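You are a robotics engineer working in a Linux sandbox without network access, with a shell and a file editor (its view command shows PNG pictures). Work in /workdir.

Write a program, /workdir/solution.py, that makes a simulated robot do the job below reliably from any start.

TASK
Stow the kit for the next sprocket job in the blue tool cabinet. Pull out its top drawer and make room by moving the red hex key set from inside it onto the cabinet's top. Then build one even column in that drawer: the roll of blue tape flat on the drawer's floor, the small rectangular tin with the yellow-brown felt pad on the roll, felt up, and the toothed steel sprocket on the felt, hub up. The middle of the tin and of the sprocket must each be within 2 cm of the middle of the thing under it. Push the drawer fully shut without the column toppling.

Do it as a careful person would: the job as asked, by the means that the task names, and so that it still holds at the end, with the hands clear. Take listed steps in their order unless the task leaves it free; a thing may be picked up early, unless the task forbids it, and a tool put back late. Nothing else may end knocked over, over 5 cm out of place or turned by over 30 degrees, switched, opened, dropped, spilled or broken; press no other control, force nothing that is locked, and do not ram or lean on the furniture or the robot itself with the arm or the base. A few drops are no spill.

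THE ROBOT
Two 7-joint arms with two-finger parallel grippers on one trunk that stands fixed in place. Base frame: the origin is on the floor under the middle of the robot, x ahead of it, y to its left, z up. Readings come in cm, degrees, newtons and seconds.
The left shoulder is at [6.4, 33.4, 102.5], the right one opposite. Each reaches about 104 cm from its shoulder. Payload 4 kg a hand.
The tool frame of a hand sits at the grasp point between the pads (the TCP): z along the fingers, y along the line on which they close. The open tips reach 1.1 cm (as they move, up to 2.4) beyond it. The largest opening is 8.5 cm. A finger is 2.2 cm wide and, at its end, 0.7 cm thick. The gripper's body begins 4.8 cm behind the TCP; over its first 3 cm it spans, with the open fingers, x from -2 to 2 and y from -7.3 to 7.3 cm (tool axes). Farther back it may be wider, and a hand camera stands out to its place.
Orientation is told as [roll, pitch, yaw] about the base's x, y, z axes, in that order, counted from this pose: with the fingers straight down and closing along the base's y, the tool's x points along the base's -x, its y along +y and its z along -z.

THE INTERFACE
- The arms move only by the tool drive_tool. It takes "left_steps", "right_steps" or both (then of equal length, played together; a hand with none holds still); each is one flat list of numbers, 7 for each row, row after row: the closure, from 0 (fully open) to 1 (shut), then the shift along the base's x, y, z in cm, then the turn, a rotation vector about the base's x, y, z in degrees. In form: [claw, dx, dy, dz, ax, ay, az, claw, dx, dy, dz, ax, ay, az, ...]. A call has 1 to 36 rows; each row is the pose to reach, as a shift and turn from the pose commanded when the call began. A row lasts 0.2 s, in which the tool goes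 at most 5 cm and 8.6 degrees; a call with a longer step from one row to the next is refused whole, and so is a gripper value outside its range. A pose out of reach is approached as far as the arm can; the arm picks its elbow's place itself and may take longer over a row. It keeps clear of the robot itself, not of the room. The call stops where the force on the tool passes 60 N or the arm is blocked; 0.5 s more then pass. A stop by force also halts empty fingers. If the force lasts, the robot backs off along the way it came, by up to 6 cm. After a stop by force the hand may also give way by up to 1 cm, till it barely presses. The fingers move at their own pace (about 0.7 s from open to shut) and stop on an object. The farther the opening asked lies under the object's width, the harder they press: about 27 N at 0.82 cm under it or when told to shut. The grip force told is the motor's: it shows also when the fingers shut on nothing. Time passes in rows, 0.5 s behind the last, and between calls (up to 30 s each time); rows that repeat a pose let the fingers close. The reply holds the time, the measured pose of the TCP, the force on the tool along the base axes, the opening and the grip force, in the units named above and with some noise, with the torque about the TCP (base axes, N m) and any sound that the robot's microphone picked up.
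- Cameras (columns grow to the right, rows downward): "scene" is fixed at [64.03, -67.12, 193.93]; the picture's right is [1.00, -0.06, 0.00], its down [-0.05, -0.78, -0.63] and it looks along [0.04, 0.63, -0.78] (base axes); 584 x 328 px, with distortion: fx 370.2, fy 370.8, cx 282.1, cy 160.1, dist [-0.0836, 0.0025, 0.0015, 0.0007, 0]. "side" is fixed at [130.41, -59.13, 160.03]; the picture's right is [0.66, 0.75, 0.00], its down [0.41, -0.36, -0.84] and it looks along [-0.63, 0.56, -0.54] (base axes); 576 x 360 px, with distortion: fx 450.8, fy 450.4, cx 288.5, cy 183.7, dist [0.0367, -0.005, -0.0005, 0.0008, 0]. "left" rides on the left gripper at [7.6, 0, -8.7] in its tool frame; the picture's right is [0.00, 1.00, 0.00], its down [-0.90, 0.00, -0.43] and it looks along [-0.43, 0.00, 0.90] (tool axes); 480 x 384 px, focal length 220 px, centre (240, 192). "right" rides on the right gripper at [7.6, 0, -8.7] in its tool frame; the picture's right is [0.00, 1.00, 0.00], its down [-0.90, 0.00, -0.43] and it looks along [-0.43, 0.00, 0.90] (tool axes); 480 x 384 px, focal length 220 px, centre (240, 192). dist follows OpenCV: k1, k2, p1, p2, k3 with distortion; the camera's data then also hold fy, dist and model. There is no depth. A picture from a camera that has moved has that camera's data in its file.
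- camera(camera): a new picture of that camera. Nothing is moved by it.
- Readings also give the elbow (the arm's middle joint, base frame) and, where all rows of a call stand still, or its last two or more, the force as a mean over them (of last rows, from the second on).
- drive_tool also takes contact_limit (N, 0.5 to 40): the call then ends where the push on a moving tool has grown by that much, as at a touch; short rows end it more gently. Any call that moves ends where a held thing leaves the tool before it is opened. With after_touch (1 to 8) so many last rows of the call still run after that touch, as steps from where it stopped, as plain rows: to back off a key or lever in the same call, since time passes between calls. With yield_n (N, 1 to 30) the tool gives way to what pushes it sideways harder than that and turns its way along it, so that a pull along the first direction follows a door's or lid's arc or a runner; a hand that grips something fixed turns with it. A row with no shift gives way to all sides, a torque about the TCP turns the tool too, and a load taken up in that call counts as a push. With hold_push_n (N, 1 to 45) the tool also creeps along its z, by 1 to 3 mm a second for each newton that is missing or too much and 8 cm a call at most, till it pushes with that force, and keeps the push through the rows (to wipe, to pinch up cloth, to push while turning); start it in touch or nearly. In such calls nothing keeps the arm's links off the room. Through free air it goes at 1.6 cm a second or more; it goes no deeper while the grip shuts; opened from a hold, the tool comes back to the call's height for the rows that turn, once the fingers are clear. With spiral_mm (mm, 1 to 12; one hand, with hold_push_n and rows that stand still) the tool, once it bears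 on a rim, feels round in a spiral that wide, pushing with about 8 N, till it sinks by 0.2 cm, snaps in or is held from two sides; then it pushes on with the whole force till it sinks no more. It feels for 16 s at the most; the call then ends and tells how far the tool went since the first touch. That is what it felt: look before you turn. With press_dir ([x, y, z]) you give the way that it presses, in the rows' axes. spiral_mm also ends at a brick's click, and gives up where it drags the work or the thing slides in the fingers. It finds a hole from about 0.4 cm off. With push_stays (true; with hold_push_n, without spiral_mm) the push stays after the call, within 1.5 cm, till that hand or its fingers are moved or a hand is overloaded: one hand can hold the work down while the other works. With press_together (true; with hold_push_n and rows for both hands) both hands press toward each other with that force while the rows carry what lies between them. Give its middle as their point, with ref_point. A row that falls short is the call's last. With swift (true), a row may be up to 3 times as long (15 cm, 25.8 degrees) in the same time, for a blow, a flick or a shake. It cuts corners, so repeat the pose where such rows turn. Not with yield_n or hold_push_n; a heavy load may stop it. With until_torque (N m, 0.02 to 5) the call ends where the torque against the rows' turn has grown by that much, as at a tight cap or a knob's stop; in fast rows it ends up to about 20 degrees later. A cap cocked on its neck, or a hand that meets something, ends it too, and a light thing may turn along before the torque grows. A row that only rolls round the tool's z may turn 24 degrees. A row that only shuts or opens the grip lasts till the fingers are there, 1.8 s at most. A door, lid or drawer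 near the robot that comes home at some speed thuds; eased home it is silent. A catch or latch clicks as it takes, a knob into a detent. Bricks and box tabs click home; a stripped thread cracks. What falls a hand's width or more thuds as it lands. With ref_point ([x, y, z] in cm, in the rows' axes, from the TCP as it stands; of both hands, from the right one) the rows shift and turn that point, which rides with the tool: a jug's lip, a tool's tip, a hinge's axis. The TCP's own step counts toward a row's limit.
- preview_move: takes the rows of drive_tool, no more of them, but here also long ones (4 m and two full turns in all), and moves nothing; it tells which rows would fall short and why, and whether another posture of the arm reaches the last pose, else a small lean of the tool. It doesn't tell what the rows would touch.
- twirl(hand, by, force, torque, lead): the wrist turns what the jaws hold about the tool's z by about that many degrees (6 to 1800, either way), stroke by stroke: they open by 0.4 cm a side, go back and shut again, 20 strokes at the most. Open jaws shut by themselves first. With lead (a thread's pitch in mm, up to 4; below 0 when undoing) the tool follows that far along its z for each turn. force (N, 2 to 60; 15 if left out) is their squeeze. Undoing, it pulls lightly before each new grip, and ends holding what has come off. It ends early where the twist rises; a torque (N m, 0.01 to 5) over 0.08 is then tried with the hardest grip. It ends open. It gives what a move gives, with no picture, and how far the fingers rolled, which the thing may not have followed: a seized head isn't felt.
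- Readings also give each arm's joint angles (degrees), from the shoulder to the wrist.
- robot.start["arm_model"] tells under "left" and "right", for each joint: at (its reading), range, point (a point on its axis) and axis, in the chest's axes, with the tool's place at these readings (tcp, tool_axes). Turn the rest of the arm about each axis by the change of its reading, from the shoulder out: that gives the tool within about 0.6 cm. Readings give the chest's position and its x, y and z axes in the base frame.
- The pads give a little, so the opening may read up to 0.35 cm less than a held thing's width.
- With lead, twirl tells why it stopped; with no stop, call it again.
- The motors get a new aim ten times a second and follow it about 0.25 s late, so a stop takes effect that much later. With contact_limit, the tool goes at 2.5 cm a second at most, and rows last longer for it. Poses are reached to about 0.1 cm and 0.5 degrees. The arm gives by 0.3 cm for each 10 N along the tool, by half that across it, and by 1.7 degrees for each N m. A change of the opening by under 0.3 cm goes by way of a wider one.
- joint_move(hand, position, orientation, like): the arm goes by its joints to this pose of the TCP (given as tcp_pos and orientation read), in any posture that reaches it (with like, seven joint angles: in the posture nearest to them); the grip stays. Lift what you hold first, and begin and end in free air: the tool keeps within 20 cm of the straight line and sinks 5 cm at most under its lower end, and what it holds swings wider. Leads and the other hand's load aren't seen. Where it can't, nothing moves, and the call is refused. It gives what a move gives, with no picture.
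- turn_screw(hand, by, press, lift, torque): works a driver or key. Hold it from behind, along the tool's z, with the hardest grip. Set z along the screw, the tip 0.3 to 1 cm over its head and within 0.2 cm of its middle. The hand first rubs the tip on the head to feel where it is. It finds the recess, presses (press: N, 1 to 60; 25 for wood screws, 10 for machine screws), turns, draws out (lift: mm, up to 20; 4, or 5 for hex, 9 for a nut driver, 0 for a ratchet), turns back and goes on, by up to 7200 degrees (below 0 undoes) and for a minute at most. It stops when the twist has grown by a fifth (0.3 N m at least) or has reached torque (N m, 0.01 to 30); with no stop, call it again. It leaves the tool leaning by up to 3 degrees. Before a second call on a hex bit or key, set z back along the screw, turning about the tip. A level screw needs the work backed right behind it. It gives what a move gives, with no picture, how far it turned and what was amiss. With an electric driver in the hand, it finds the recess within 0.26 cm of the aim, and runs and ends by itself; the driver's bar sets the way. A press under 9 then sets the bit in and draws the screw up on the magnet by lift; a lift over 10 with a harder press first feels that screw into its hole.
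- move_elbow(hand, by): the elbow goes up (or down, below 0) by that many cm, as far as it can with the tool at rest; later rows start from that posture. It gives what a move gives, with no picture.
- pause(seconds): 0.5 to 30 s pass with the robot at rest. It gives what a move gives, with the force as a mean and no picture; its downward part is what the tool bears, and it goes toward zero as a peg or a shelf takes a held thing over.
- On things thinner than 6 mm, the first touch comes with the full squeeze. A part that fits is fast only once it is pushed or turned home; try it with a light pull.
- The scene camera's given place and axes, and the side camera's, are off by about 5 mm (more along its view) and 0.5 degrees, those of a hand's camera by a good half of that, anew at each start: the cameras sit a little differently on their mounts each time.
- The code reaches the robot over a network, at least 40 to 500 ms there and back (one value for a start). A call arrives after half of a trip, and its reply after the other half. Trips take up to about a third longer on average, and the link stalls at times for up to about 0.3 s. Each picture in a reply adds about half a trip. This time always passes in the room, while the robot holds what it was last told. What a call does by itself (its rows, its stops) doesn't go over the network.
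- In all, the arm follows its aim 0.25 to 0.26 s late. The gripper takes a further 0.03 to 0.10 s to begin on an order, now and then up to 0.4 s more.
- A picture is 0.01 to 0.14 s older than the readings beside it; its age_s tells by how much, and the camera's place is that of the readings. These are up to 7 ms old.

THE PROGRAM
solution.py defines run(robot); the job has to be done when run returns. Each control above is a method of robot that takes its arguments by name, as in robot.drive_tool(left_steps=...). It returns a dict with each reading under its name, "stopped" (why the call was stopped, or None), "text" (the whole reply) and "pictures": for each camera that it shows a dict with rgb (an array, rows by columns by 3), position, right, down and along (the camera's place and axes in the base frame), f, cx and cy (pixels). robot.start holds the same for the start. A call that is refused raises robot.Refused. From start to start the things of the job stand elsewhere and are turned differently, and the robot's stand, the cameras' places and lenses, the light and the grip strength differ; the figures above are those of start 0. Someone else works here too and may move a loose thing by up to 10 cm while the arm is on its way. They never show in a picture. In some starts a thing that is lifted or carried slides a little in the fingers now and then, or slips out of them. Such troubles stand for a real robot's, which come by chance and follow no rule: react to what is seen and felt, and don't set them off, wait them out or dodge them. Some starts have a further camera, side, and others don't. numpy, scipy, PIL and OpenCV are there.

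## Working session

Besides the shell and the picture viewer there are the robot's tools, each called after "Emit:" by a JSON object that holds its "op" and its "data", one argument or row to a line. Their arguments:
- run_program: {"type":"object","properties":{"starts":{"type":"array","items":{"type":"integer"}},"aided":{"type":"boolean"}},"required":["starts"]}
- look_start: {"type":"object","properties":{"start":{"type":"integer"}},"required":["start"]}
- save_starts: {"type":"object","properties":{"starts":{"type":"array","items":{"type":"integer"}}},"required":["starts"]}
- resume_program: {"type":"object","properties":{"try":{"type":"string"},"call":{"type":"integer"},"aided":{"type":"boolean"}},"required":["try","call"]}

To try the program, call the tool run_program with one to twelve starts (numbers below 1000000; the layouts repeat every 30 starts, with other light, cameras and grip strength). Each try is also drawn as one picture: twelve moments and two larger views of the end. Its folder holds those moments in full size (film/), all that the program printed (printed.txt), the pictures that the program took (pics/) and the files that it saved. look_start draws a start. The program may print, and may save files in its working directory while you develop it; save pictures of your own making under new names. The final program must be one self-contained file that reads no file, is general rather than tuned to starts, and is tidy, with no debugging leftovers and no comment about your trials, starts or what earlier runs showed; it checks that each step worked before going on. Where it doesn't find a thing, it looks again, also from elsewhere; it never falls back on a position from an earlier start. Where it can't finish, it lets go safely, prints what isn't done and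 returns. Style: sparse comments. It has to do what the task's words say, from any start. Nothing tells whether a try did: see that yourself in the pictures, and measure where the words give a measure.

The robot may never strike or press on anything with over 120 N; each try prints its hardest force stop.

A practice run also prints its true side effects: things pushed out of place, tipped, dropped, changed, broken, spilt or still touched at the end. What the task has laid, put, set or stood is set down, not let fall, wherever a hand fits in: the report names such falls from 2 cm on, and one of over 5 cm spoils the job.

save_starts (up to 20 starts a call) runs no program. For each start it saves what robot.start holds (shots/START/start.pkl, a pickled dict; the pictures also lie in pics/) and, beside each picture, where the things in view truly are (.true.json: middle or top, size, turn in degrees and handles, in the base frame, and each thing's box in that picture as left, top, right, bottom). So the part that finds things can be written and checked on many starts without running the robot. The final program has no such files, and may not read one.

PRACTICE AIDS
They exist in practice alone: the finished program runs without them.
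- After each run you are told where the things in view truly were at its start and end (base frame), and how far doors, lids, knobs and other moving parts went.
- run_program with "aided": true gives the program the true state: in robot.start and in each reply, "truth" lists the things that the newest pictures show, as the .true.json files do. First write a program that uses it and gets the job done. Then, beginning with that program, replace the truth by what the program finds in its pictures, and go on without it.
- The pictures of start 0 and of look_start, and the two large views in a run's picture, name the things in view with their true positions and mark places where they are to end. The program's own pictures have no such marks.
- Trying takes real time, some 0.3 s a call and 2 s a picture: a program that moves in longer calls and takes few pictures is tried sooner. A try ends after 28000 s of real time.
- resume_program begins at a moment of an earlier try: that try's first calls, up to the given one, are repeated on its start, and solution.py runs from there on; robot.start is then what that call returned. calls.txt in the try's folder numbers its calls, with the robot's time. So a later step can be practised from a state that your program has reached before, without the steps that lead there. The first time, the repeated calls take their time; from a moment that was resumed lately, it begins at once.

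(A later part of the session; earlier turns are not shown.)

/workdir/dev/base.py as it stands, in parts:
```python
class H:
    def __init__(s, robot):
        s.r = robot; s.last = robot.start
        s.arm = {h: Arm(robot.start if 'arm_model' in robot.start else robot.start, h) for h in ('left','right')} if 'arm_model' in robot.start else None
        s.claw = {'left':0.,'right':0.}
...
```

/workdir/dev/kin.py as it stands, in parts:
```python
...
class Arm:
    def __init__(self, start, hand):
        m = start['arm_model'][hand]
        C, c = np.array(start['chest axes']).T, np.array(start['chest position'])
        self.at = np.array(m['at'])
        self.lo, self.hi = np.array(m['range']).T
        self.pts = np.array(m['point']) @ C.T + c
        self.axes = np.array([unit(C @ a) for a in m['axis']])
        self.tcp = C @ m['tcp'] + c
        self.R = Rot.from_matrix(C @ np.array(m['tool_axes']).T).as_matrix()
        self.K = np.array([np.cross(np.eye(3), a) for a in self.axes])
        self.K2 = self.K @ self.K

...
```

```bash
cd /workdir/runs/003_start0; ls -R . | head -70; cut -c1-260 printed.txt | grep -v "^\[{"; cat calls.txt | cut -c1-150 | head -40
```

```text
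.:
calls.txt
film
film.png
pics
printed.txt
solution.py

./film:
00_0s.png
01_8s.png
02_14s.png
03_22s.png
04_28s.png
05_34s.png
06_34s.png
07_41s.png
08_47s.png
09_47s.png
10_52s.png
11_53s.png

./pics:
000_left.json
000_left.png
000_right.json
000_right.png
000_scene.json
000_scene.png
000_side.json
000_side.png
007_right.json
007_right.png
009_right.json
009_right.png
018_right.json
018_right.png
032_scene.json
032_scene.png
033_side.json
033_side.png
034_left.json
034_left.png
036_left.json
036_left.png
over t 2.9 stop None p [57.76, -22.83, 111.37] o [0.0, 0.0, 0.0] F [1.3, -0.1, -0.8] T [0.0, -0.01, 0.01] w 8.52 g 0.1 q [9.9, 30.8, -2.3, 52.5, 1.2, 96.7, 168.2] pics []
time: 2.9
left_tcp_pos: [31.99, 19.79, 123.39]
left_orientation: [0.0, 0.0, 0.0]
left_contact_force: [0.5, -0.4, -0.2]
left_ft_torque: [0.0, -0.01, -0.01]
left_grip_width: 8.51
left_grasp_force: 0.0
left_joint angles: [42.1, -1.4, 14.9, 73.3, 0.4, 108.1, 152.8]
left_elbow: [5.75, 34.01, 144.6]
right_tcp_pos: [57.76, -22.83, 111.37]
right_orientation: [0.0, 0.0, 0.0]
right_contact_force: [1.3, -0.1, -0.8]
right_ft_torque: [0.0, -0.01, 0.01]
right_grip_width: 8.52
right_grasp_force: 0.1
right_joint angles: [9.9, 30.8, -2.3, 52.5, 1.2, 96.7, 168.2]
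right_elbow: [27.41, -29.71, 138.34]
right joints allow a turn about the tool's z of: [360.0, -10.0]
chest position: [-0.01, -0.0, 102.48]
chest axes: [[1.0, 0.0, 0.0], [0.0, 1.0, 0.0], [0.0, 0.0, 1.0]]
dict_keys(['stopped', 'text', 'time', 'left_tcp_pos', 'left_orientation', 'left_contact_force', 'left_ft_torque', 'left_grip_width', 'left_grasp_force', 'left_joint angles', 'left_elbow', 'right_tcp_pos', 'right_orientation', 'right_contact_force', 'right_ft_t
1 [-0.70710678  0.70710678  0.        ] every row is in reach
-1 [ 0.70710678 -0.70710678  0.        ] right hand would fall short: row 1 (row 1: joint 5, 7 at its end (1 is at the shoulder); short by 3.3 cm and 24.0 degrees; another posture of the arm reaches the last pose)
turn t 8.2 stop None p [60.75, -22.63, 101.04] o [90.0, -0.1, -45.1] F [-0.8, 1.1, 0.0] T [0.0, 0.0, -0.06] w 8.52 g 0.2 q [-64.8, 93.0, -86.8, 124.3, 7.9, -14.7, 176.5] pics []
front t 9.9 stop None p [62.17, -21.51, 91.11] o [89.9, 0.2, -45.1] F [-1.0, -0.5, 0.2] T [-0.03, -0.02, 0.0] w 8.52 g 0.1 q [-63.1, 104.3, -77.1, 119.1, 34.4, -13.9, 163.6] pics []
taken dict_keys(['stopped', 'text', 'taken', 'truth', 'pictures'])
front end t 12.1 stop None p [69.27, -25.57, 91.16] o [90.1, 0.1, -44.7] F [0.6, 0.7, -0.1] T [0.03, -0.02, 0.01] w 8.52 g 0.0 q [-61.3, 108.7, -87.0, 103.7, 47.9, 3.1, 150.9] pics []
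front t 14.5 stop None p [63.41, -20.07, 91.27] o [89.8, -0.3, -45.3] F [0.2, 0.3, -1.2] T [0.0, 0.02, 0.0] w 8.52 g 0.0 q [-59.0, 99.8, -73.6, 118.0, 44.3, -19.4, 151.1] pics []
shut t 16.4 stop None p [67.13, -16.35, 91.23] o [90.1, 0.1, -44.8] F [0.3, -0.1, -1.0] T [0.02, -0.02, 0.04] w 0.0 g 21.2 q [-51.2, 99.5, -74.8, 112.0, 43.4, -20.8, 149.5] pics []
touch t 17.9 stop stopped in row 3 (right hand): the force on the tool changed by as much as was asked; the commanded pose now lies on the row's line, as far along as the tool got p [67.34, -16.08, 91.24] o [90.1, 0.1, -44.7] F [-2.0, -0.4, 0.5] T [0.0, 0.01, 
back t 19.4 stop None p [66.48, -17.13, 91.19] o [90.1, 0.2, -45.2] F [0.0, -0.4, -0.8] T [0.02, 0.0, -0.04] w 4.64 g 0.0 q [-52.5, 99.3, -74.1, 113.3, 43.9, -21.5, 149.2] pics []
in t 22.2 stop None p [69.91, -13.57, 91.21] o [90.1, 0.1, -45.2] F [0.4, 0.2, -0.3] T [-0.02, 0.0, 0.0] w 4.64 g 0.0 q [-45.2, 98.3, -74.6, 107.5, 42.7, -23.2, 147.9] pics []
grip t 24.4 stop None p [69.78, -13.76, 91.6] o [90.7, 0.0, -44.9] F [-3.7, -3.7, 5.6] T [0.29, -0.15, 0.42] w 2.32 g 26.6 q [-45.7, 98.8, -75.3, 107.5, 43.7, -22.4, 147.6] pics []
pull1 t 26.4 stop None p [69.51, -14.02, 91.62] o [90.7, 0.0, -45.0] F [8.8, 6.6, 5.3] T [0.42, -0.48, -0.12] w 2.32 g 27.1 q [-46.3, 99.2, -75.6, 108.1, 42.8, -22.3, 149.0] pics []
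pull2 t 28.1 stop None p [68.1, -15.45, 91.6] o [90.6, 0.0, -45.2] F [2.9, 0.4, 6.2] T [0.51, -0.49, 0.57] w 2.32 g 26.7 q [-49.0, 99.0, -74.8, 110.7, 43.3, -22.4, 148.9] pics []
pull3 t 29.4 stop None p [67.72, -15.84, 91.62] o [90.0, 0.0, -45.0] F [2.3, 1.3, 5.2] T [0.84, -0.51, -0.27] w 2.37 g 26.4 q [-49.8, 98.2, -74.4, 111.4, 42.9, -22.1, 148.7] pics []
pull5 t 31.4 stop None p [66.26, -17.3, 91.62] o [89.8, 0.0, -44.8] F [3.5, 1.0, 6.3] T [0.71, -0.56, 0.53] w 2.37 g 27.2 q [-52.8, 98.2, -74.1, 113.6, 44.0, -21.0, 148.4] pics []
pull10 t 34.5 stop None p [62.74, -20.8, 91.65] o [89.8, 0.0, -44.8] F [3.5, 1.2, 6.5] T [0.74, -0.33, -0.1] w 2.37 g 27.2 q [-60.7, 99.6, -74.1, 118.5, 45.8, -17.6, 149.2] pics []
pull15 t 37.7 stop None p [59.11, -24.38, 91.63] o [90.2, 0.0, -45.3] F [4.7, 2.0, 9.1] T [0.66, -0.47, 0.17] w 2.37 g 26.4 q [-69.5, 101.8, -74.1, 122.8, 49.5, -13.2, 148.5] pics []
pull20 t 40.6 stop None p [55.66, -27.86, 91.61] o [90.2, 0.0, -45.2] F [4.2, 1.4, 9.9] T [0.94, -0.35, -0.33] w 2.37 g 27.0 q [-78.8, 105.0, -75.9, 125.5, 52.6, -4.9, 147.7] pics []
pull25 t 43.7 stop None p [52.12, -31.42, 91.63] o [90.0, 0.0, -44.9] F [3.7, 1.5, 11.3] T [0.69, -0.46, 0.08] w 2.37 g 27.0 q [-88.8, 109.6, -79.7, 126.7, 53.2, 7.2, 148.4] pics []
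pull30 t 46.8 stop None p [48.56, -34.97, 91.63] o [90.0, 0.0, -44.8] F [3.3, 1.0, 11.7] T [0.87, -0.59, 0.0] w 2.37 g 26.9 q [-98.3, 113.1, -82.8, 126.6, 47.5, 18.8, 154.1] pics []
left over t 51.9 stop None p [43.76, -8.67, 116.22] o [0.0, 0.0, 0.1] F [-0.7, 0.5, -0.5] T [-0.02, 0.0, 0.0] w 8.51 g 0.1 q [50.0, 40.9, 9.9, 24.9, -7.1, 114.5, 134.5] pics []
1 2.9 s drive_tool
2 3.3 s preview_move
3 3.7 s preview_move
4 8.2 s drive_tool
5 9.9 s drive_tool
6 10.3 s camera
7 12.1 s drive_tool
8 12.5 s camera
9 14.5 s drive_tool
10 16.4 s drive_tool
11 17.9 s drive_tool
12 19.4 s drive_tool
13 22.2 s drive_tool
14 24.4 s drive_tool
15 24.7 s camera
16 26.4 s drive_tool
17 28.1 s drive_tool
18 29.4 s drive_tool
19 31.4 s drive_tool
20 34.5 s drive_tool
21 37.7 s drive_tool
22 40.6 s drive_tool
23 43.7 s drive_tool
24 46.8 s drive_tool
25 47.2 s camera
26 47.8 s camera
27 48.4 s camera
28 51.9 s drive_tool
29 52.3 s camera
```

View /workdir/runs/003_start0/film.png

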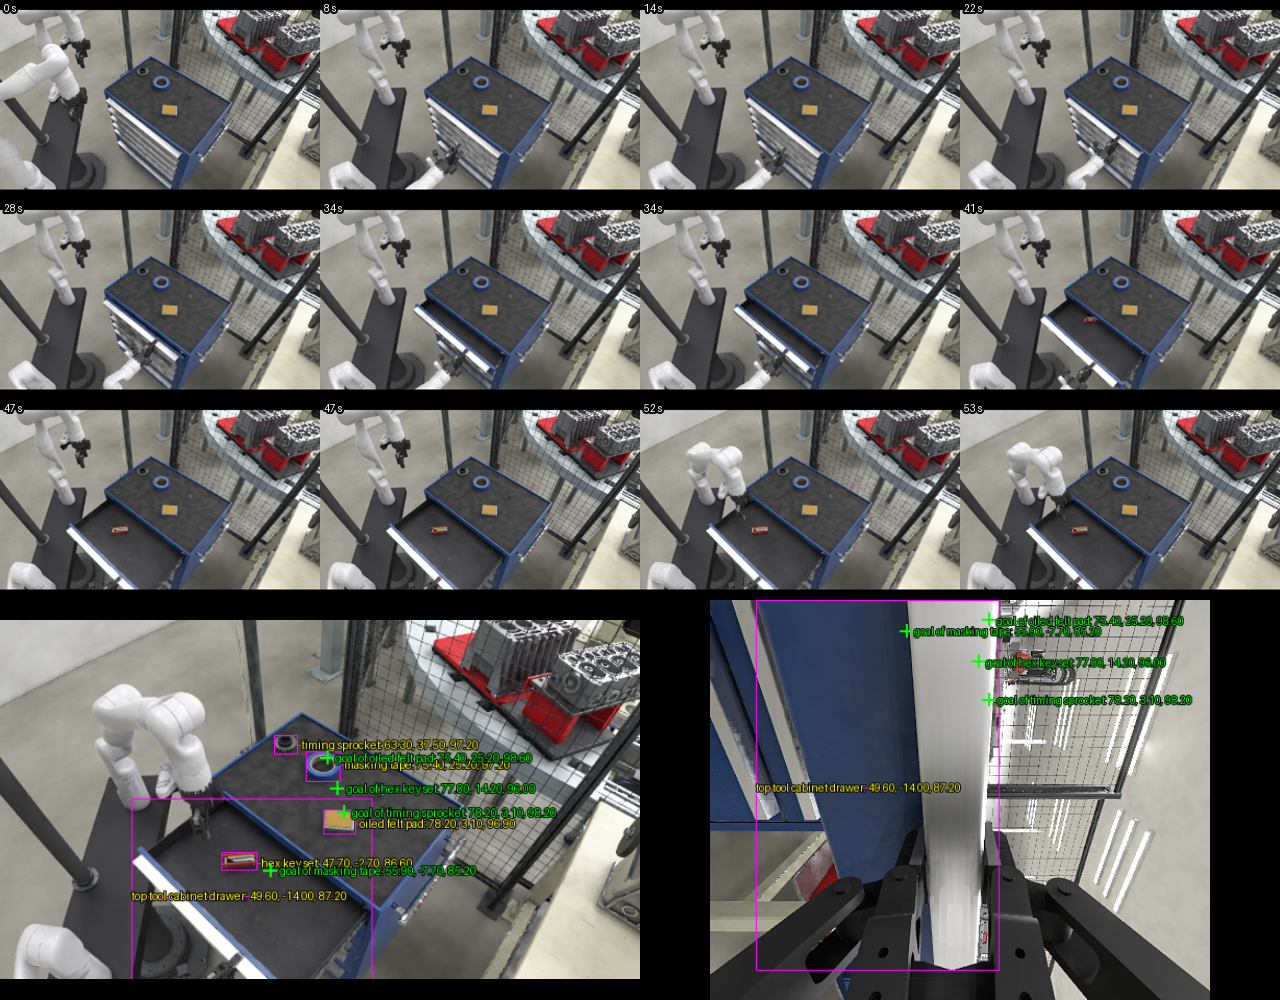

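```bash
cd /workdir/runs/003_start0/pics; python3 - <<'E'
import cv2, numpy as np
a=[cv2.imread(f) for f in ['009_right.png','018_right.png','036_left.png','034_left.png']]
b=[cv2.resize(cv2.imread(f),(480,270)) for f in ['032_scene.png','033_side.png']]
z=cv2.resize(a[2][120:300,140:365],(480,384),interpolation=cv2.INTER_CUBIC)
cv2.imwrite('/workdir/pics/z.png',np.vstack([np.hstack(a[:3]),np.hstack([a[3],z,np.vstack([b[1],b[0]])[:384]])]))
E
cat 036_left.json; grep touch ../printed.txt
```

```text
{"position": [36.1, -8.55, 124.87], "right": [0.0007, 1.0, 0.0004], "down": [0.902, -0.0008, 0.4317], "along": [0.4317, 0.0001, -0.902], "f": 219.9, "cx": 240.0, "cy": 192.0, "age_s": 0.032}touch t 17.9 stop stopped in row 3 (right hand): the force on the tool changed by as much as was asked; the commanded pose now lies on the row's line, as far along as the tool got p [67.34, -16.08, 91.24] o [90.1, 0.1, -44.7] F [-2.0, -0.4, 0.5] T [0.0, 0.01, -0.03] w 0.0 g 17.1 q [-50.6, 99.3, -74.7, 111.6, 43.5, -21.1, 149.2] pics []
```

View /workdir/pics/z.png

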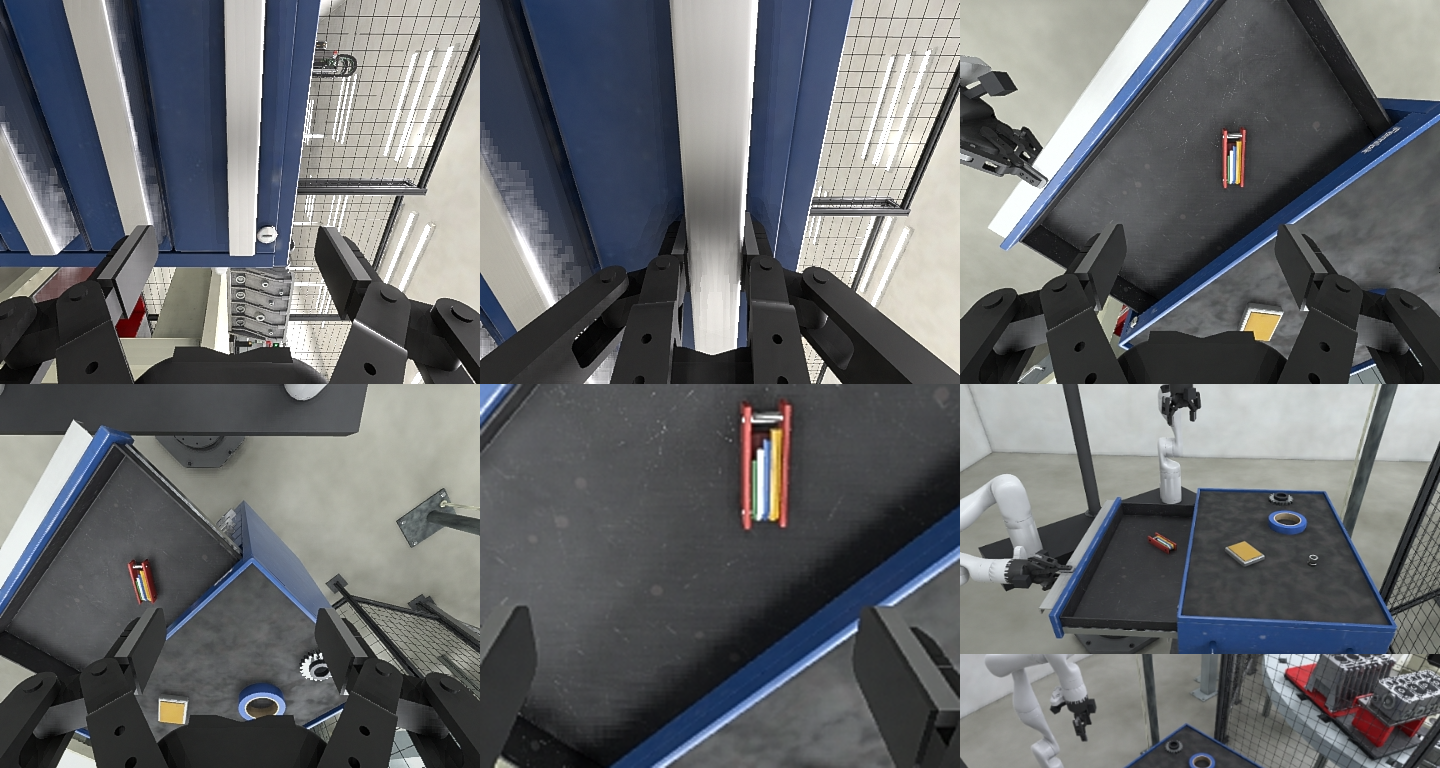

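```bash
cd /workdir && cat > dev/util.py <<'E'
import pickle, json, glob, sys, numpy as np, cv2
sys.path.insert(0,'/workdir/dev')
np.set_printoptions(precision=2,suppress=True,linewidth=170)
def start(s): return pickle.load(open(f'/workdir/shots/{s}/start.pkl','rb'))
def truth(s):
    T={}
    for f in glob.glob(f'/workdir/shots/{s}/pics/*.true.json'):
        for t in json.load(open(f))['things']: T[t['name']]=t
    return T
def cab(s):
    T=truth(s); u=np.array(T['top tool cabinet drawer']['axis']); u/=np.linalg.norm(u)
    return np.array(T['tool cabinet top']['top']),u,np.cross([0,0,1],u)
def load(path):
    p=json.load(open(path.replace('.png','.json')))
    p={k:(np.array(v) if isinstance(v,list) else v) for k,v in p.items()}
    p['rgb']=cv2.imread(path)[:,:,::-1].copy(); return p
def proj(pic,P):
    d=np.asarray(P,float)-pic['position']
    z=np.maximum(d@pic['along'],1e-3); x=d@pic['right']/z; y=d@pic['down']/z
    if 'dist' in pic:
        k1,k2,p1,p2,k3=pic['dist']; r=np.minimum(x*x+y*y,2); g=1+r*(k1+r*(k2+r*k3))
        x,y=x*g+2*p1*x*y+p2*(r+2*x*x),y*g+p1*(r+2*y*y)+2*p2*x*y
    return np.stack([pic['f']*x+pic['cx'],pic.get('fy',pic['f'])*y+pic['cy']],-1)
def sample(pic,P):
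    uv=proj(pic,P).astype(np.float32)
    return cv2.remap(pic['rgb'],uv[...,0],uv[...,1],cv2.INTER_LINEAR)
E
cat > dev/m1.py <<'E'
from util import *
rows=[]
for z in (96,97,98,93):
    acc=[]
    a,b=np.meshgrid(np.arange(-28,32,.2),np.arange(-42,44,.2),indexing='ij')
    for s in range(30):
        d=start(s); C,u,v=cab(s)
        for c in ('scene','side'):
            if c not in d['pictures']: continue
            P=C+a[...,None]*u+b[...,None]*v; P[...,2]=z
            acc.append(sample(d['pictures'][c],P))
    im=np.median(acc,0).astype(np.uint8); rows.append(im)
    bl=im[...,2].astype(float)-im[...,0]
    if z in(97,):
        print('u',[(round(x,1),int(y)) for x,y in zip(a[:,0],bl[:,150:270].mean(1)) if 20.5<abs(x)<24])
        print('v',[(round(x,1),int(y)) for x,y in zip(b[0],bl[100:200].mean(0)) if 31.5<abs(x)<35])
cv2.imwrite('/workdir/pics/z.png',np.vstack([np.hstack(rows[:2]),np.hstack(rows[2:])])[:,:,::-1])
# pole and bases, ortho views on vertical plane x=0
ims=[]
for s in (8,15,27,12):
    pic=start(s)['pictures']['scene']
    im=cv2.resize(pic['rgb'],None,fx=2,fy=2,interpolation=cv2.INTER_CUBIC)
    t=np.linspace(0,6.3,30)
    for c,r,zs in (((0,0),2.2,(74,90,110)),((6,33),4.6,(74,90)),((6,-33),4.6,(74,90))):
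        for z in zs:
            uv=proj(pic,np.c_[c[0]+r*np.cos(t),c[1]+r*np.sin(t),z+0*t])*2+.5
            cv2.polylines(im,[np.round(uv).astype(np.int32)],True,(255,0,0))
    ims.append(im[:480,500:1140])
cv2.imwrite('/workdir/pics/z2.png',np.vstack([np.hstack(ims[:2]),np.hstack(ims[2:])])[:,:,::-1])
E
cd dev; python3 m1.py
```

```text
u [(np.float64(-23.8), 4), (np.float64(-23.6), 9), (np.float64(-23.4), 15), (np.float64(-23.2), 22), (np.float64(-23.0), 22), (np.float64(-22.8), 24), (np.float64(-22.6), 21), (np.float64(-22.4), 22), (np.float64(-22.2), 18), (np.float64(-22.0), 12), (np.float64(-21.8), 9), (np.float64(-21.6), 9), (np.float64(-21.4), 7), (np.float64(-21.2), 6), (np.float64(-21.0), 6), (np.float64(-20.8), 2), (np.float64(-20.6), 0), (np.float64(20.6), 0), (np.float64(20.8), 0), (np.float64(21.0), 0), (np.float64(21.2), 3), (np.float64(21.4), 5), (np.float64(21.6), 10), (np.float64(21.8), 16), (np.float64(22.0), 29), (np.float64(22.2), 37), (np.float64(22.4), 43), (np.float64(22.6), 38), (np.float64(22.8), 43), (np.float64(23.0), 42), (np.float64(23.2), 39), (np.float64(23.4), 40), (np.float64(23.6), 34), (np.float64(23.8), 23), (np.float64(24.0), 4)]
v [(np.float64(-35.0), 45), (np.float64(-34.8), 46), (np.float64(-34.6), 46), (np.float64(-34.4), 48), (np.float64(-34.2), 49), (np.float64(-34.0), 47), (np.float64(-33.8), 47), (np.float64(-33.6), 47), (np.float64(-33.4), 44), (np.float64(-33.2), 34), (np.float64(-33.0), 27), (np.float64(-32.8), 12), (np.float64(-32.6), 4), (np.float64(-32.4), 0), (np.float64(-32.2), 0), (np.float64(-32.0), -1), (np.float64(-31.8), -2), (np.float64(-31.6), -2), (np.float64(31.6), 6), (np.float64(31.8), 7), (np.float64(32.0), 7), (np.float64(32.2), 9), (np.float64(32.4), 12), (np.float64(32.6), 18), (np.float64(32.8), 17),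 (np.float64(33.0), 16), (np.float64(33.2), 22), (np.float64(33.4), 28), (np.float64(33.6), 29), (np.float64(33.8), 26), (np.float64(34.0), 25), (np.float64(34.2), 25), (np.float64(34.4), 22), (np.float64(34.6), 18), (np.float64(34.8), 15)]
```

View /workdir/pics/z.png

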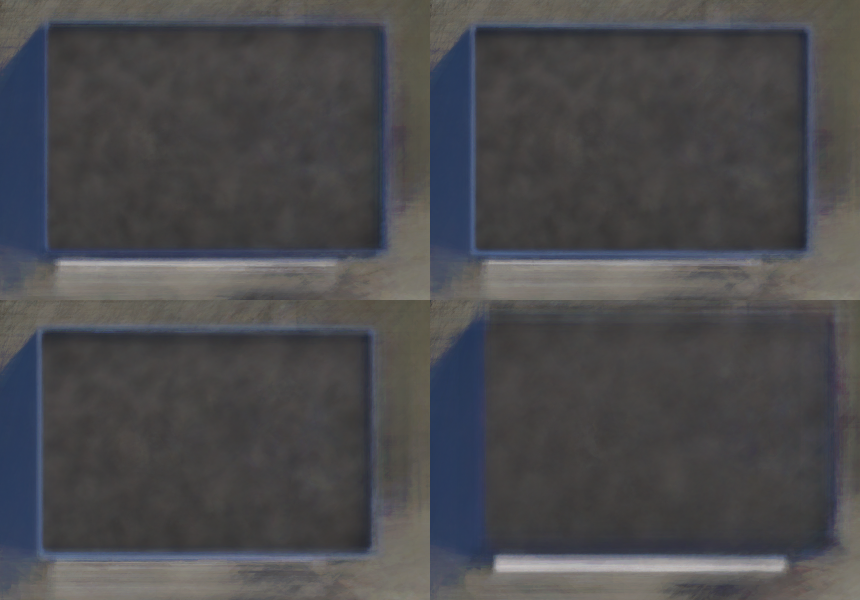

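View /workdir/pics/z2.png

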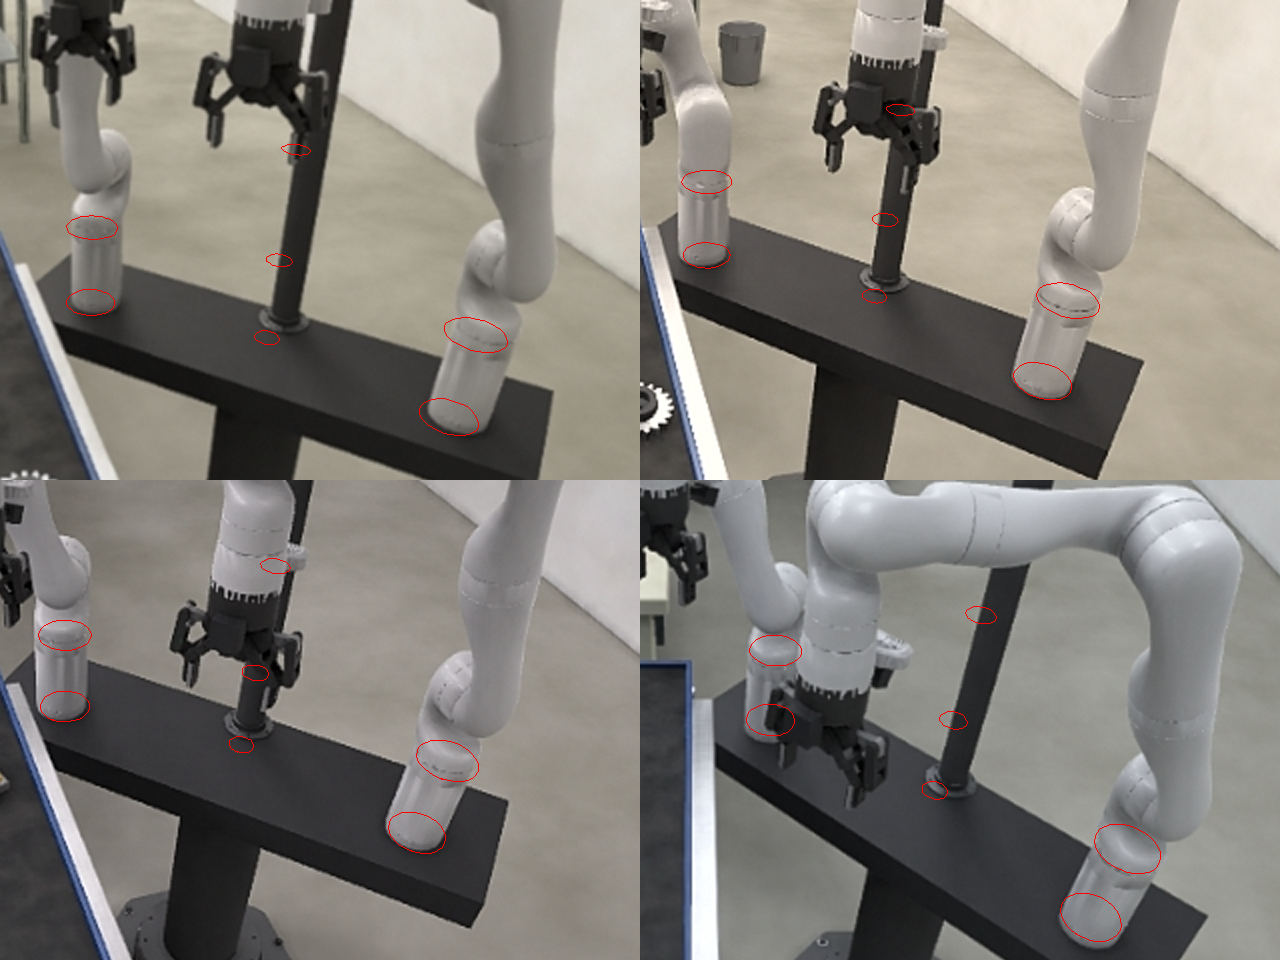

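```bash
cd /workdir/dev && cat > m2.py <<'E'
from util import *
import warnings; warnings.simplefilter('ignore')
rows=[]
for z in (0,80,88,96,110,125):
    acc=[]
    a,b=np.meshgrid(np.arange(-100,100,.5),np.arange(-100,140,.5),indexing='ij')
    for s in range(30):
        d=start(s); C,u,v=cab(s)
        for c in ('scene','side','right') if z==0 else ('scene','side'):
            if c not in d['pictures']: continue
            P=C+a[...,None]*u+b[...,None]*v; P[...,2]=z
            im=sample(d['pictures'][c],P).astype(np.float32); im[im.sum(2)==0]=np.nan
            acc.append(im)
    im=np.nan_to_num(np.nanmedian(acc,0)).astype(np.uint8)
    for k in range(0,480,40):
        cv2.line(im,(k,0),(k,6),(255,0,0)); cv2.putText(im,str(k//2-100),(k,16),0,.35,(255,255,0))
        cv2.line(im,(0,k),(6,k),(255,0,0)); cv2.putText(im,str(k//2-100),(8,k+4),0,.35,(255,255,0))
    rows.append(im)
cv2.imwrite('/workdir/pics/z.png',np.vstack([np.hstack(rows[:3]),np.hstack(rows[3:])])[:,:,::-1])
E
python3 m2.py
```

```text
(no output)
```

View /workdir/pics/z.png

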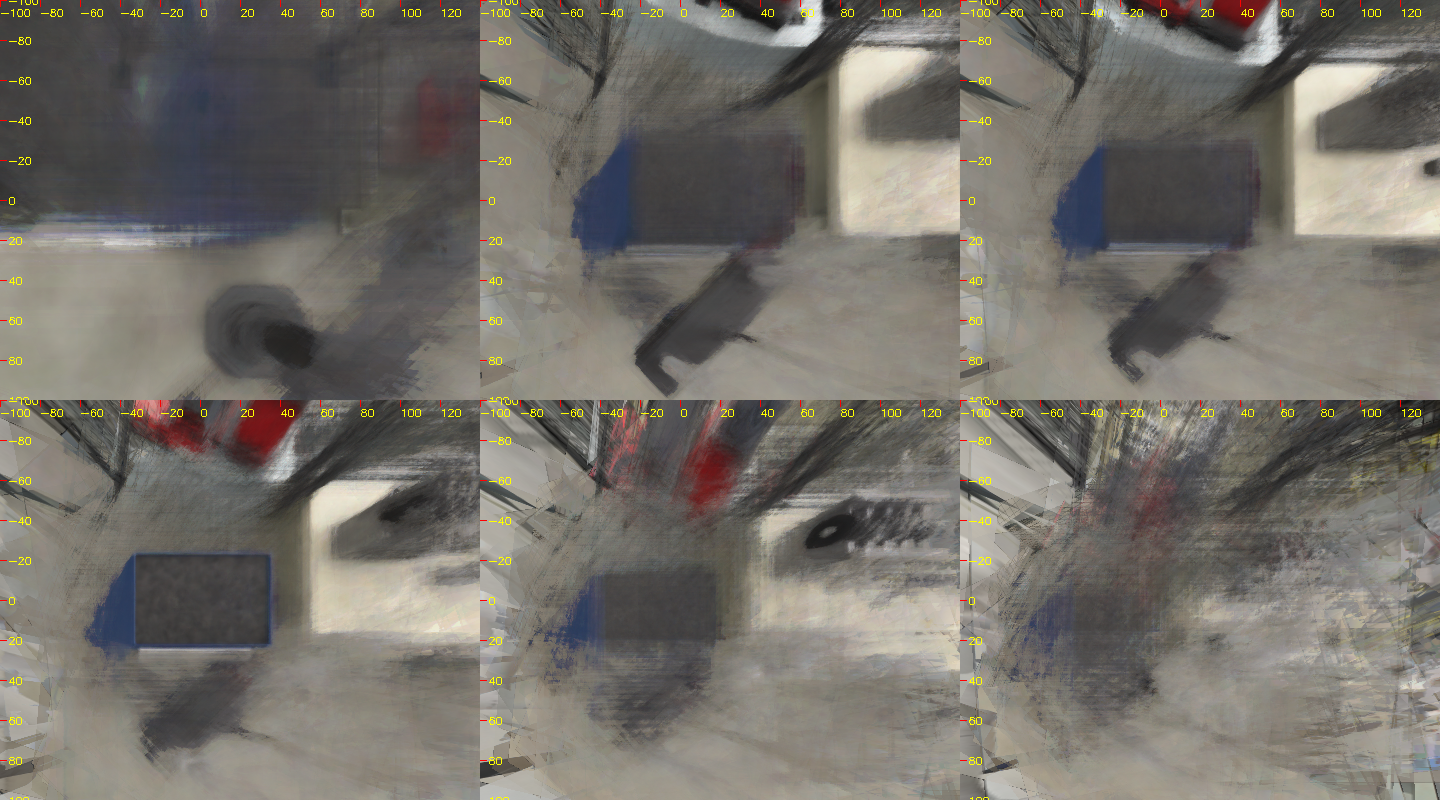

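```bash
cd /workdir/dev && cat > p0_head.py <<'E'
"""Stow the sprocket kit in the top drawer of the blue tool cabinet. Units: cm, degrees, newtons."""
from dataclasses import dataclass, replace

import cv2
import numpy as np
from scipy import ndimage, optimize
from scipy.spatial.transform import Rotation

HANDS = ('left', 'right')
UP = np.array([0., 0., 1.])
FINGERS_DOWN = np.diag([-1., 1., -1.])
MAX_GAP = 8.5

# The cabinet, in its own frame: u out of its front, v along the front, z up.
TOP_Z, RIM_Z, FLOOR_Z = 96.0, 97.1, 85.2
HALF_U, HALF_V, RIM_WIDTH = 22.8, 33.8, 1.0
LIP_U, LIP_Z, HANDLE_TOP, HANDLE_HALF = 26.35, 91.75, 93.0, 29.2
INNER_FRONT, INNER_HALF = 21.0, 30.0
FULL_PULL = 33.0

# Uprights of the robot's stand: x, y, radius, top.
UPRIGHTS = ((-5., 0., 2.7, 190.), (6., 33., 4.8, 100.), (6., -33., 4.8, 100.))


class Trouble(Exception):
    """A step could not be done."""


def unit(v):
    return np.asarray(v, float) / np.linalg.norm(v, axis=-1, keepdims=True)


def heading(deg):
    a = np.radians(deg)
    return np.stack([np.cos(a), np.sin(a), np.zeros_like(a)], -1)


def azimuth(v):
    return np.degrees(np.arctan2(v[..., 1], v[..., 0]))


def wrap(deg, period=360.):
    return (deg + period / 2) % period - period / 2


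def turn(vector):
    return Rotation.from_rotvec(vector, degrees=True).as_matrix()


def turn_between(Ra, Rb):
    return Rotation.from_matrix(Rb @ np.swapaxes(Ra, -1, -2)).as_rotvec(degrees=True)


def tool_frame(z, y):
    return np.stack([np.cross(y, z), y, z], -1)


def top_down(yaw, tilt):
    """Tool frames with the hand camera toward `yaw` and the fingertips swung that way by `tilt`."""
    t = np.radians(tilt)[..., None]
    return tool_frame(heading(yaw) * np.sin(t) - UP * np.cos(t), heading(yaw - 90.))


def choices(*ranges):
    return [g.ravel() for g in np.meshgrid(*[np.asarray(r, float) for r in ranges], indexing='ij')]


def tip_reach(gap):
    """How far the fingertips stand beyond the TCP at this opening."""
    return np.sqrt(5.7 ** 2 - (gap / 2 - .5) ** 2) - 3.3


def flat_distance(a, b):
    return np.linalg.norm((np.asarray(a) - np.asarray(b))[..., :2], axis=-1)


@dataclass
class Cabinet:
    centre: np.ndarray
    facing: float
    pulled: float = 0.

    @property
    def out(self):
        return heading(self.facing)

    @property
    def side(self):
        return heading(self.facing + 90.)

    def at(self, u, v, z):
        u, v, z = (np.asarray(a, float)[..., None] for a in (u, v, z))
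        return self.centre + u * self.out + v * self.side + z * UP

    def local(self, points):
        return (points - self.centre) @ np.stack([self.out, self.side, UP], -1)

    def free_pull(self):
        """How far the drawer can come out and stay clear of the robot's stand."""
        pull = FULL_PULL
        for x, y, radius, _ in UPRIGHTS:
            u, v, _ = self.local(np.array([x, y, 0.]))
            if abs(v) < HALF_V + radius and u > HALF_U:
                pull = min(pull, u - radius - LIP_U - 2.5)
        return pull

    def surfaces(self):
        """Boxes that only the fingers may come close to."""
        d = self.pulled
        return np.array([(-HALF_U, HALF_U, -HALF_V, HALF_V, 0, TOP_Z),
                         (0, d + INNER_FRONT, -INNER_HALF, INNER_HALF, 83.5, FLOOR_Z),
                         (d + HALF_U, d + LIP_U, -HANDLE_HALF, HANDLE_HALF, 90.4, HANDLE_TOP)])

    def walls(self):
        """Rim, drawer walls, lower handles and side bar, then the space beside and behind the cabinet."""
        d, u, v = self.pulled, HALF_U - RIM_WIDTH, HALF_V - RIM_WIDTH
        return np.array([(u, HALF_U, -HALF_V, HALF_V, 0, RIM_Z), (-HALF_U, -u, -HALF_V, HALF_V, 0, RIM_Z),
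                         (-HALF_U, HALF_U, v, HALF_V, 0, RIM_Z), (-HALF_U, HALF_U, -HALF_V, -v, 0, RIM_Z),
                         (d + INNER_FRONT, d + HALF_U, -31.5, 31.5, 83.5, 93.3),
                         (0, d + HALF_U, INNER_HALF, 31.5, 83.5, 92.5),
                         (0, d + HALF_U, -31.5, -INNER_HALF, 83.5, 92.5),
                         (0, LIP_U, -HANDLE_HALF, HANDLE_HALF, 0, 83.8), (-20, 20, 0, 42, 0, 92),
                         (-200, 20, 60, 200, 0, 92), (-200, -12, 62, 200, 0, 135), (-200, -36, -200, 200, 0, 250)])


@dataclass
class Thing:
    name: str
    pos: np.ndarray   # middle of its underside
    yaw: float = 0.
    score: float = 0.


@dataclass(frozen=True)
class Kind:
    radius: float
    height: float
    grip: float       # width between the pads when held
    gap: float        # opening for taking and letting go
    tips: float       # height of the fingertips over its underside


TAPE, TIN, SPROCKET, KEYS, OTHER = 'tape roll', 'felt tin', 'sprocket', 'hex key set', 'other'
KINDS = {TAPE: Kind(5.6, 2.5, 1.8, 4.8, .5), TIN: Kind(5.7, 1.9, 7.0, MAX_GAP, .35),
         SPROCKET: Kind(4.0, 2.4, 4.2, 7.0, 1.2), KEYS: Kind(5.5, 2.8, 3.6, 6.4, .45),
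         OTHER: Kind(1.8, 3.0, 0, 0, 0)}
TAPE_HOLE, TAPE_WALL_MIDDLE = 3.8, 4.7

E
cat > p1_arm.py <<'E'

class Arm:
    """Kinematics of one arm, for many postures at once."""

    def __init__(self, start, hand):
        model = start['arm_model'][hand]
        axes, origin = np.array(start['chest axes']), np.array(start['chest position'])
        self.at = np.array(model['at'])
        self.low, self.high = np.array(model['range']).T
        self.points = np.array(model['point']) @ axes + origin
        self.axes = unit(np.array(model['axis']) @ axes)
        self.tcp = np.array(model['tcp']) @ axes + origin
        self.R = Rotation.from_matrix((np.array(model['tool_axes']) @ axes).T).as_matrix()
        self.cross = np.array([np.cross(np.eye(3), a) for a in self.axes])
        self.shoulder = np.array([*self.points[0, :2], self.points[1, 2]])
        self.upper = np.linalg.norm(self.points[3] - self.points[1])
        self.fore = np.linalg.norm(self.points[5] - self.points[3])
        self.hand = np.linalg.norm(self.tcp - self.points[5])

    def forward(self, q):
        angle = np.radians(np.atleast_2d(q) - self.at)[..., None, None]
        turns = np.eye(3) + np.sin(angle) * self.cross + (1 - np.cos(angle)) * (self.cross @ self.cross)
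        R, shift = np.eye(3), np.zeros((len(angle), 3))
        points, axes = np.empty((2, len(angle), 7, 3))
        for i in range(7):
            points[:, i], axes[:, i] = R @ self.points[i] + shift, R @ self.axes[i]
            R = R @ turns[:, i]
            shift = points[:, i] - R @ self.points[i]
        return R @ self.tcp + shift, R @ self.R, points, axes

    def follow(self, q, p, R):
        """Least joint motion from q to the poses, and whether they were reached."""
        q = np.array(q, float)
        busy = np.arange(len(q))
        for _ in range(14):
            at, frame, points, axes = self.forward(q[busy])
            error = np.hstack([p[busy] - at, 30 * np.radians(turn_between(frame, R[busy]))])
            far = np.linalg.norm(error, axis=1) > .1
            busy = busy[far]
            if not len(busy):
                break
            Jt = np.concatenate([np.cross(axes, at[:, None] - points), 30 * axes], -1)[far]
            pull = np.linalg.solve(Jt.transpose(0, 2, 1) @ Jt + 2 * np.eye(6), error[far, :, None])
            step = np.degrees(Jt @ pull)[..., 0]
            q[busy] += step * np.minimum(1, 25 / np.abs(step).max(1, keepdims=True))
        return q, ~np.isin(np.arange(len(q)), busy)

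    def posture(self, p, R, flip=0):
        """Elbow-up postures for the poses; `flip` takes the wrist's other way of bending."""
        wrist = p - self.hand * R[..., 2] - self.shoulder
        span = np.clip(np.linalg.norm(wrist, axis=1), 15, self.upper + self.fore - .1)
        bend = np.arccos((span ** 2 - self.upper ** 2 - self.fore ** 2) / (2 * self.upper * self.fore))
        lean = np.arctan2(np.hypot(wrist[:, 0], wrist[:, 1]), wrist[:, 2])
        q = np.zeros((len(p), 7))
        q[:, 0] = azimuth(wrist) * np.sign(self.axes[0, 2])
        q[:, 1] = np.degrees(lean - np.arcsin(self.fore * np.sin(bend) / span))
        q[:, 3] = np.degrees(bend)
        _, straight, _, axes = self.forward(q)
        basis = tool_frame(axes[:, 4], axes[:, 5])
        M = basis.transpose(0, 2, 1) @ R @ straight.transpose(0, 2, 1) @ basis
        sign = 1 - 2 * np.asarray(flip)
        q[:, 4] = np.degrees(np.arctan2(sign * M[:, 1, 2], sign * M[:, 0, 2]))
        q[:, 5] = sign * np.degrees(np.arccos(np.clip(M[:, 2, 2], -1, 1)))
        q[:, 6] = np.degrees(np.arctan2(sign * M[:, 2, 1], -sign * M[:, 2, 0]))
        q[:, 6] *= np.sign(np.sum(axes[:, 4] * axes[:, 6], 1))
        return q

    def slack(self, q):
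        """Degrees left to the nearest joint limit or stretched-out posture."""
        limits = np.minimum(q - self.low, self.high - q).min(-1)
        return np.minimum.reduce([limits, (q[..., 3] - 8) / 2, np.abs(q[..., 5]) - 8])

    def links(self, points):
        shares = np.linspace(0, 1, 5)[1:, None]
        return np.concatenate([points[:, None, a] + shares * (points[:, None, b] - points[:, None, a])
                               for a, b in ((1, 3), (3, 5))], 1)


def hand_spheres(gap):
    """Spheres (x, y, z, radius) that fill the hand in its tool frame; the first eight are the fingers."""
    half, tip = gap / 2, tip_reach(gap)
    spheres = [(x, s * (half + .3), tip - .5, .5) for s in (-1, 1) for x in (-.6, .6)]
    spheres += [(0, s * (half + y), tip - z, r) for s in (-1, 1) for y, z, r in ((.4, 2., 1.1), (.9, 4., 1.4))]
    spheres += [(0, s * (2.8 + .3 * gap), -6.3, 2.) for s in (-1, 1)]
    spheres += [(0, s * 3., -9.5, 3.) for s in (-1, 1)]
    spheres += [(0, 0, -6.8, 2.), (8.2, 0, -10., 3.), (5., 0, -12.5, 2.5), (6., 2., -20., 2.8), (6., -2., -20., 2.8)]
    spheres += [(0, 0, z, 4.4) for z in (-13., -19., -25.)]
    return np.array(spheres)


def box_distance(points, boxes):
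    beyond = np.maximum(boxes[:, 0::2] - points[..., None, :], points[..., None, :] - boxes[:, 1::2])
    return (np.linalg.norm(np.maximum(beyond, 0), axis=-1) + np.minimum(beyond.max(-1), 0)).min(-1)


def post_distance(points, x, y, radius, top):
    aside, above = np.hypot(points[..., 0] - x, points[..., 1] - y) - radius, points[..., 2] - top
    return np.hypot(np.maximum(aside, 0), np.maximum(above, 0)) + np.minimum(np.maximum(aside, above), 0)


def clearance(arm, q, gap, cabinet, things):
    """Least distance from the arm to the furniture, the stand and the given things."""
    p, R, points, _ = arm.forward(q)
    hand = hand_spheres(gap)
    centres = np.concatenate([p[:, None] + hand[:, :3] @ R.transpose(0, 2, 1), arm.links(points)], 1)
    radii = np.r_[hand[:, 3], np.full(8, 6.5)]
    local = cabinet.local(centres)
    room = box_distance(local, cabinet.walls())
    room[:, 8:] = np.minimum(room[:, 8:], box_distance(local[:, 8:], cabinet.surfaces()))
    for thing in things:
        kind = KINDS[thing.name]
        room = np.minimum(room, post_distance(centres, *thing.pos[:2], kind.radius, thing.pos[2] + kind.height))
    for x, y, radius, top in UPRIGHTS:
        stand = post_distance(centres, x, y, radius + 1, top)
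        if flat_distance([x, y], arm.shoulder[:2]) < 5:
            stand[:, -8:-4] = np.inf
        room = np.minimum(room, stand)
    room = np.minimum(room, np.maximum(centres[..., 2] - 75., centres[..., 0] - 17.))
    return (room - radii).min(1)


class Trial:
    """Many candidate paths of one arm, followed side by side while their worst margins are kept."""

    def __init__(self, arm, q, cabinet, things=()):
        self.arm, self.cabinet, self.things = arm, cabinet, things
        self.q = np.array(q, float)
        self.first = None
        self.slack, self.room = np.full((2, len(q)), np.inf)

    def go(self, p, R, gap, steps=1, cabinet=None):
        live = np.flatnonzero(self.feasible())
        if len(live):
            p, R = np.broadcast_to(p, (len(self.q), 3))[live], np.broadcast_to(R, (len(self.q), 3, 3))[live]
            p0, R0, _, _ = self.arm.forward(self.q[live])
            spin = turn_between(R0, R)
            for share in np.arange(1, steps + 1) / steps:
                q, reached = self.arm.follow(self.q[live], p0 + share * (p - p0), turn(share * spin) @ R0)
                room = clearance(self.arm, q, gap, cabinet or self.cabinet, self.things)
                self.q[live] = q
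                self.slack[live] = np.minimum(self.slack[live], np.where(reached, self.arm.slack(q), -1))
                self.room[live] = np.minimum(self.room[live], room)
        if self.first is None:
            self.first = self.q.copy()
        return self

    def feasible(self):
        return (self.slack > 3) & (self.room > .3)

    def merit(self):
        margins = np.sqrt(np.clip(self.slack / 20, 0, 1)) + np.sqrt(np.clip(self.room / 3, 0, 1))
        return np.where(self.feasible(), margins, -np.inf)

    def subset(self, index):
        part = Trial(self.arm, self.q[index], self.cabinet, self.things)
        part.first, part.slack, part.room = self.first[index], self.slack[index], self.room[index]
        return part

E
cat > t2.py <<'E'
from util import *
exec(open('p0_head.py').read()+open('p1_arm.py').read())
import time
def plan_pull(arms, cabinet, pull):
    plans=[]
    for hand,arm in arms.items():
        v,yaw,roll,flip=choices(np.linspace(-25,25,11),(-40,-30,-15,0,15,30,40),(-1,1),(0,1))
        z=heading(cabinet.facing+180+yaw)
        R=tool_frame(z,roll[:,None]*UP)
        grip=cabinet.at(LIP_U+.3+cabinet.pulled,v,LIP_Z)
        before=grip-6*z
        t=Trial(arm,arm.posture(before+14*UP,R,flip),cabinet)
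        t.go(before+14*UP,R,6).go(before,R,6,2).go(grip,R,6)
        for d in np.linspace(0,pull,6)[1:]:
            moved=replace(cabinet,pulled=d)
            t.go(grip+d*cabinet.out,R,6,cabinet=moved)
        t.go(before+pull*cabinet.out,R,6,cabinet=moved).go(before+pull*cabinet.out+14*UP,R,6,2,moved)
        m=t.merit()-(np.abs(yaw)/60)**2-np.abs(v)/150
        for i in np.argsort(-m)[:2]:
            plans.append((m[i],hand,v[i],yaw[i],roll[i],flip[i],t.slack[i],t.room[i],t.first[i],t.q[i]))
    return sorted(plans,key=lambda p:-p[0])
for s in (0,1,2,4,6,7,8,9,14,29):
    d=start(s); C,u,v=cab(s); C[2]=0
    c=Cabinet(C,float(azimuth(u)))
    arms={h:Arm(d,h) for h in HANDS}
    t0=time.time(); P=plan_pull(arms,c,c.free_pull())
    print(s,'pull',round(c.free_pull(),1),round(time.time()-t0,1))
    for p in P[:2]: print('   ',round(p[0],2),p[1],np.array(p[2:8]),p[8].round(),p[9].round())
E
python3 t2.py
```

```text
0 pull 33.0 0.3
    1.26 right [25.    0.    1.    1.    7.41  2.03] [-19.  45.   0. 101.  68. -76.  59.] [ -49.   44.   19.  108.  100. -110.   64.]
    1.26 right [25.    0.   -1.    1.    7.4   2.03] [ -19.   45.    0.  101.   68.  -76. -121.] [ -49.   44.   19.  108.  100. -110. -116.]
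1 pull 33.0 0.2
    0.92 left [-15.   -30.    -1.     0.     4.53   1.91] [  -6.   40.    0.  116.  -99.   86. -114.] [-36.  39.  31. 132. -45. 112. -86.]
    0.92 left [-15.   -30.    -1.     1.     4.5    1.91] [ -6.  40.   0. 116.  81. -86.  66.] [ -36.   39.   31.  132.  135. -113.   94.]
2 pull 33.0 0.3
    1.1 left [-15.   -15.    -1.     0.     4.34   1.92] [  -0.   39.    0.  120. -118.   80. -109.] [-32.  39.  37. 140. -59. 113. -85.]
    1.1 left [-15.   -15.     1.     0.     4.34   1.92] [  -0.   39.    0.  120. -118.   80.   71.] [-32.  39.  37. 140. -59. 113.  95.]
4 pull 31.9 0.2
    0.87 left [-15.   -30.    -1.     0.     3.61   1.9 ] [ -12.   39.    0.  121.  -93.   89. -110.] [-43.  40.  31. 130. -38. 113. -84.]
    0.87 left [-15.   -30.    -1.     1.     3.57   1.9 ] [-12.  39.   0. 121.  87. -89.  70.] [ -43.   40.   31.  130.  142. -113.   96.]
6 pull 33.0 0.3
    1.1 right [15.   15.   -1.    0.    4.33  1.92] [  -0.   39.    0.  120. -118.   80.   71.] [-32.  39.  37. 140. -59. 113.  95.]
    1.1 right [15.   15.    1.    0.    4.32  1.92] [  -0.   39.    0.  120. -118.   80. -109.] [-32.  39.  37. 140. -59. 113. -85.]
7 pull 33.0 0.2
    0.96 left [-10.   -30.    -1.     0.     4.51   1.91] [  -6.   40.    0.  116.  -99.   86. -114.] [-37.  39.  31. 132. -45. 112. -86.]
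    0.95 left [-10.   -30.    -1.     1.     4.46   1.91] [ -6.  40.   0. 116.  81. -86.  66.] [ -36.   39.   31.  132.  135. -113.   94.]
8 pull 33.0 0.3
    1.07 left [-20.   -15.    -1.     0.     4.33   1.92] [  -0.   39.    0.  119. -118.   80. -109.] [-32.  39.  36. 139. -59. 113. -85.]
    1.07 left [-20.   -15.     1.     0.     4.33   1.92] [  -0.   39.    0.  119. -118.   80.   71.] [-32.  39.  36. 139. -59. 113.  95.]
9 pull 33.0 0.2
    -inf left [-25.   -40.    -1.     0.     0.22   1.95] [ -54.   36.    0.  131.  -86.   91. -103.] [-69.  69.  14. 145. -63.  87. -55.]
    -inf left [-25.   -40.    -1.     1.     0.33   1.95] [-54.  36.   0. 131.  94. -91.  77.] [-69.  69.  14. 145. 117. -87. 125.]
14 pull 33.0 0.3
    1.04 left [-25.   -15.    -1.     0.     4.32   1.92] [  -0.   39.    0.  120. -118.   80. -109.] [-32.  39.  37. 139. -59. 113. -85.]
    1.04 left [-25.   -15.     1.     0.     4.32   1.92] [  -0.   39.    0.  120. -118.   80.   71.] [-32.  39.  37. 139. -59. 113.  95.]
29 pull 30.4 0.2
    -inf left [-25.   -40.    -1.     0.    -7.21   1.95] [ -78.   42.    0.  112.  -65.  102. -113.] [-105.   45.   19.  104.  -25.  124.  -91.]
    -inf left [-25.   -40.    -1.     1.    -7.23   1.95] [ -78.   42.    0.  112.  115. -102.   66.] [-105.   45.   19.  104.  155. -124.   89.]
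```

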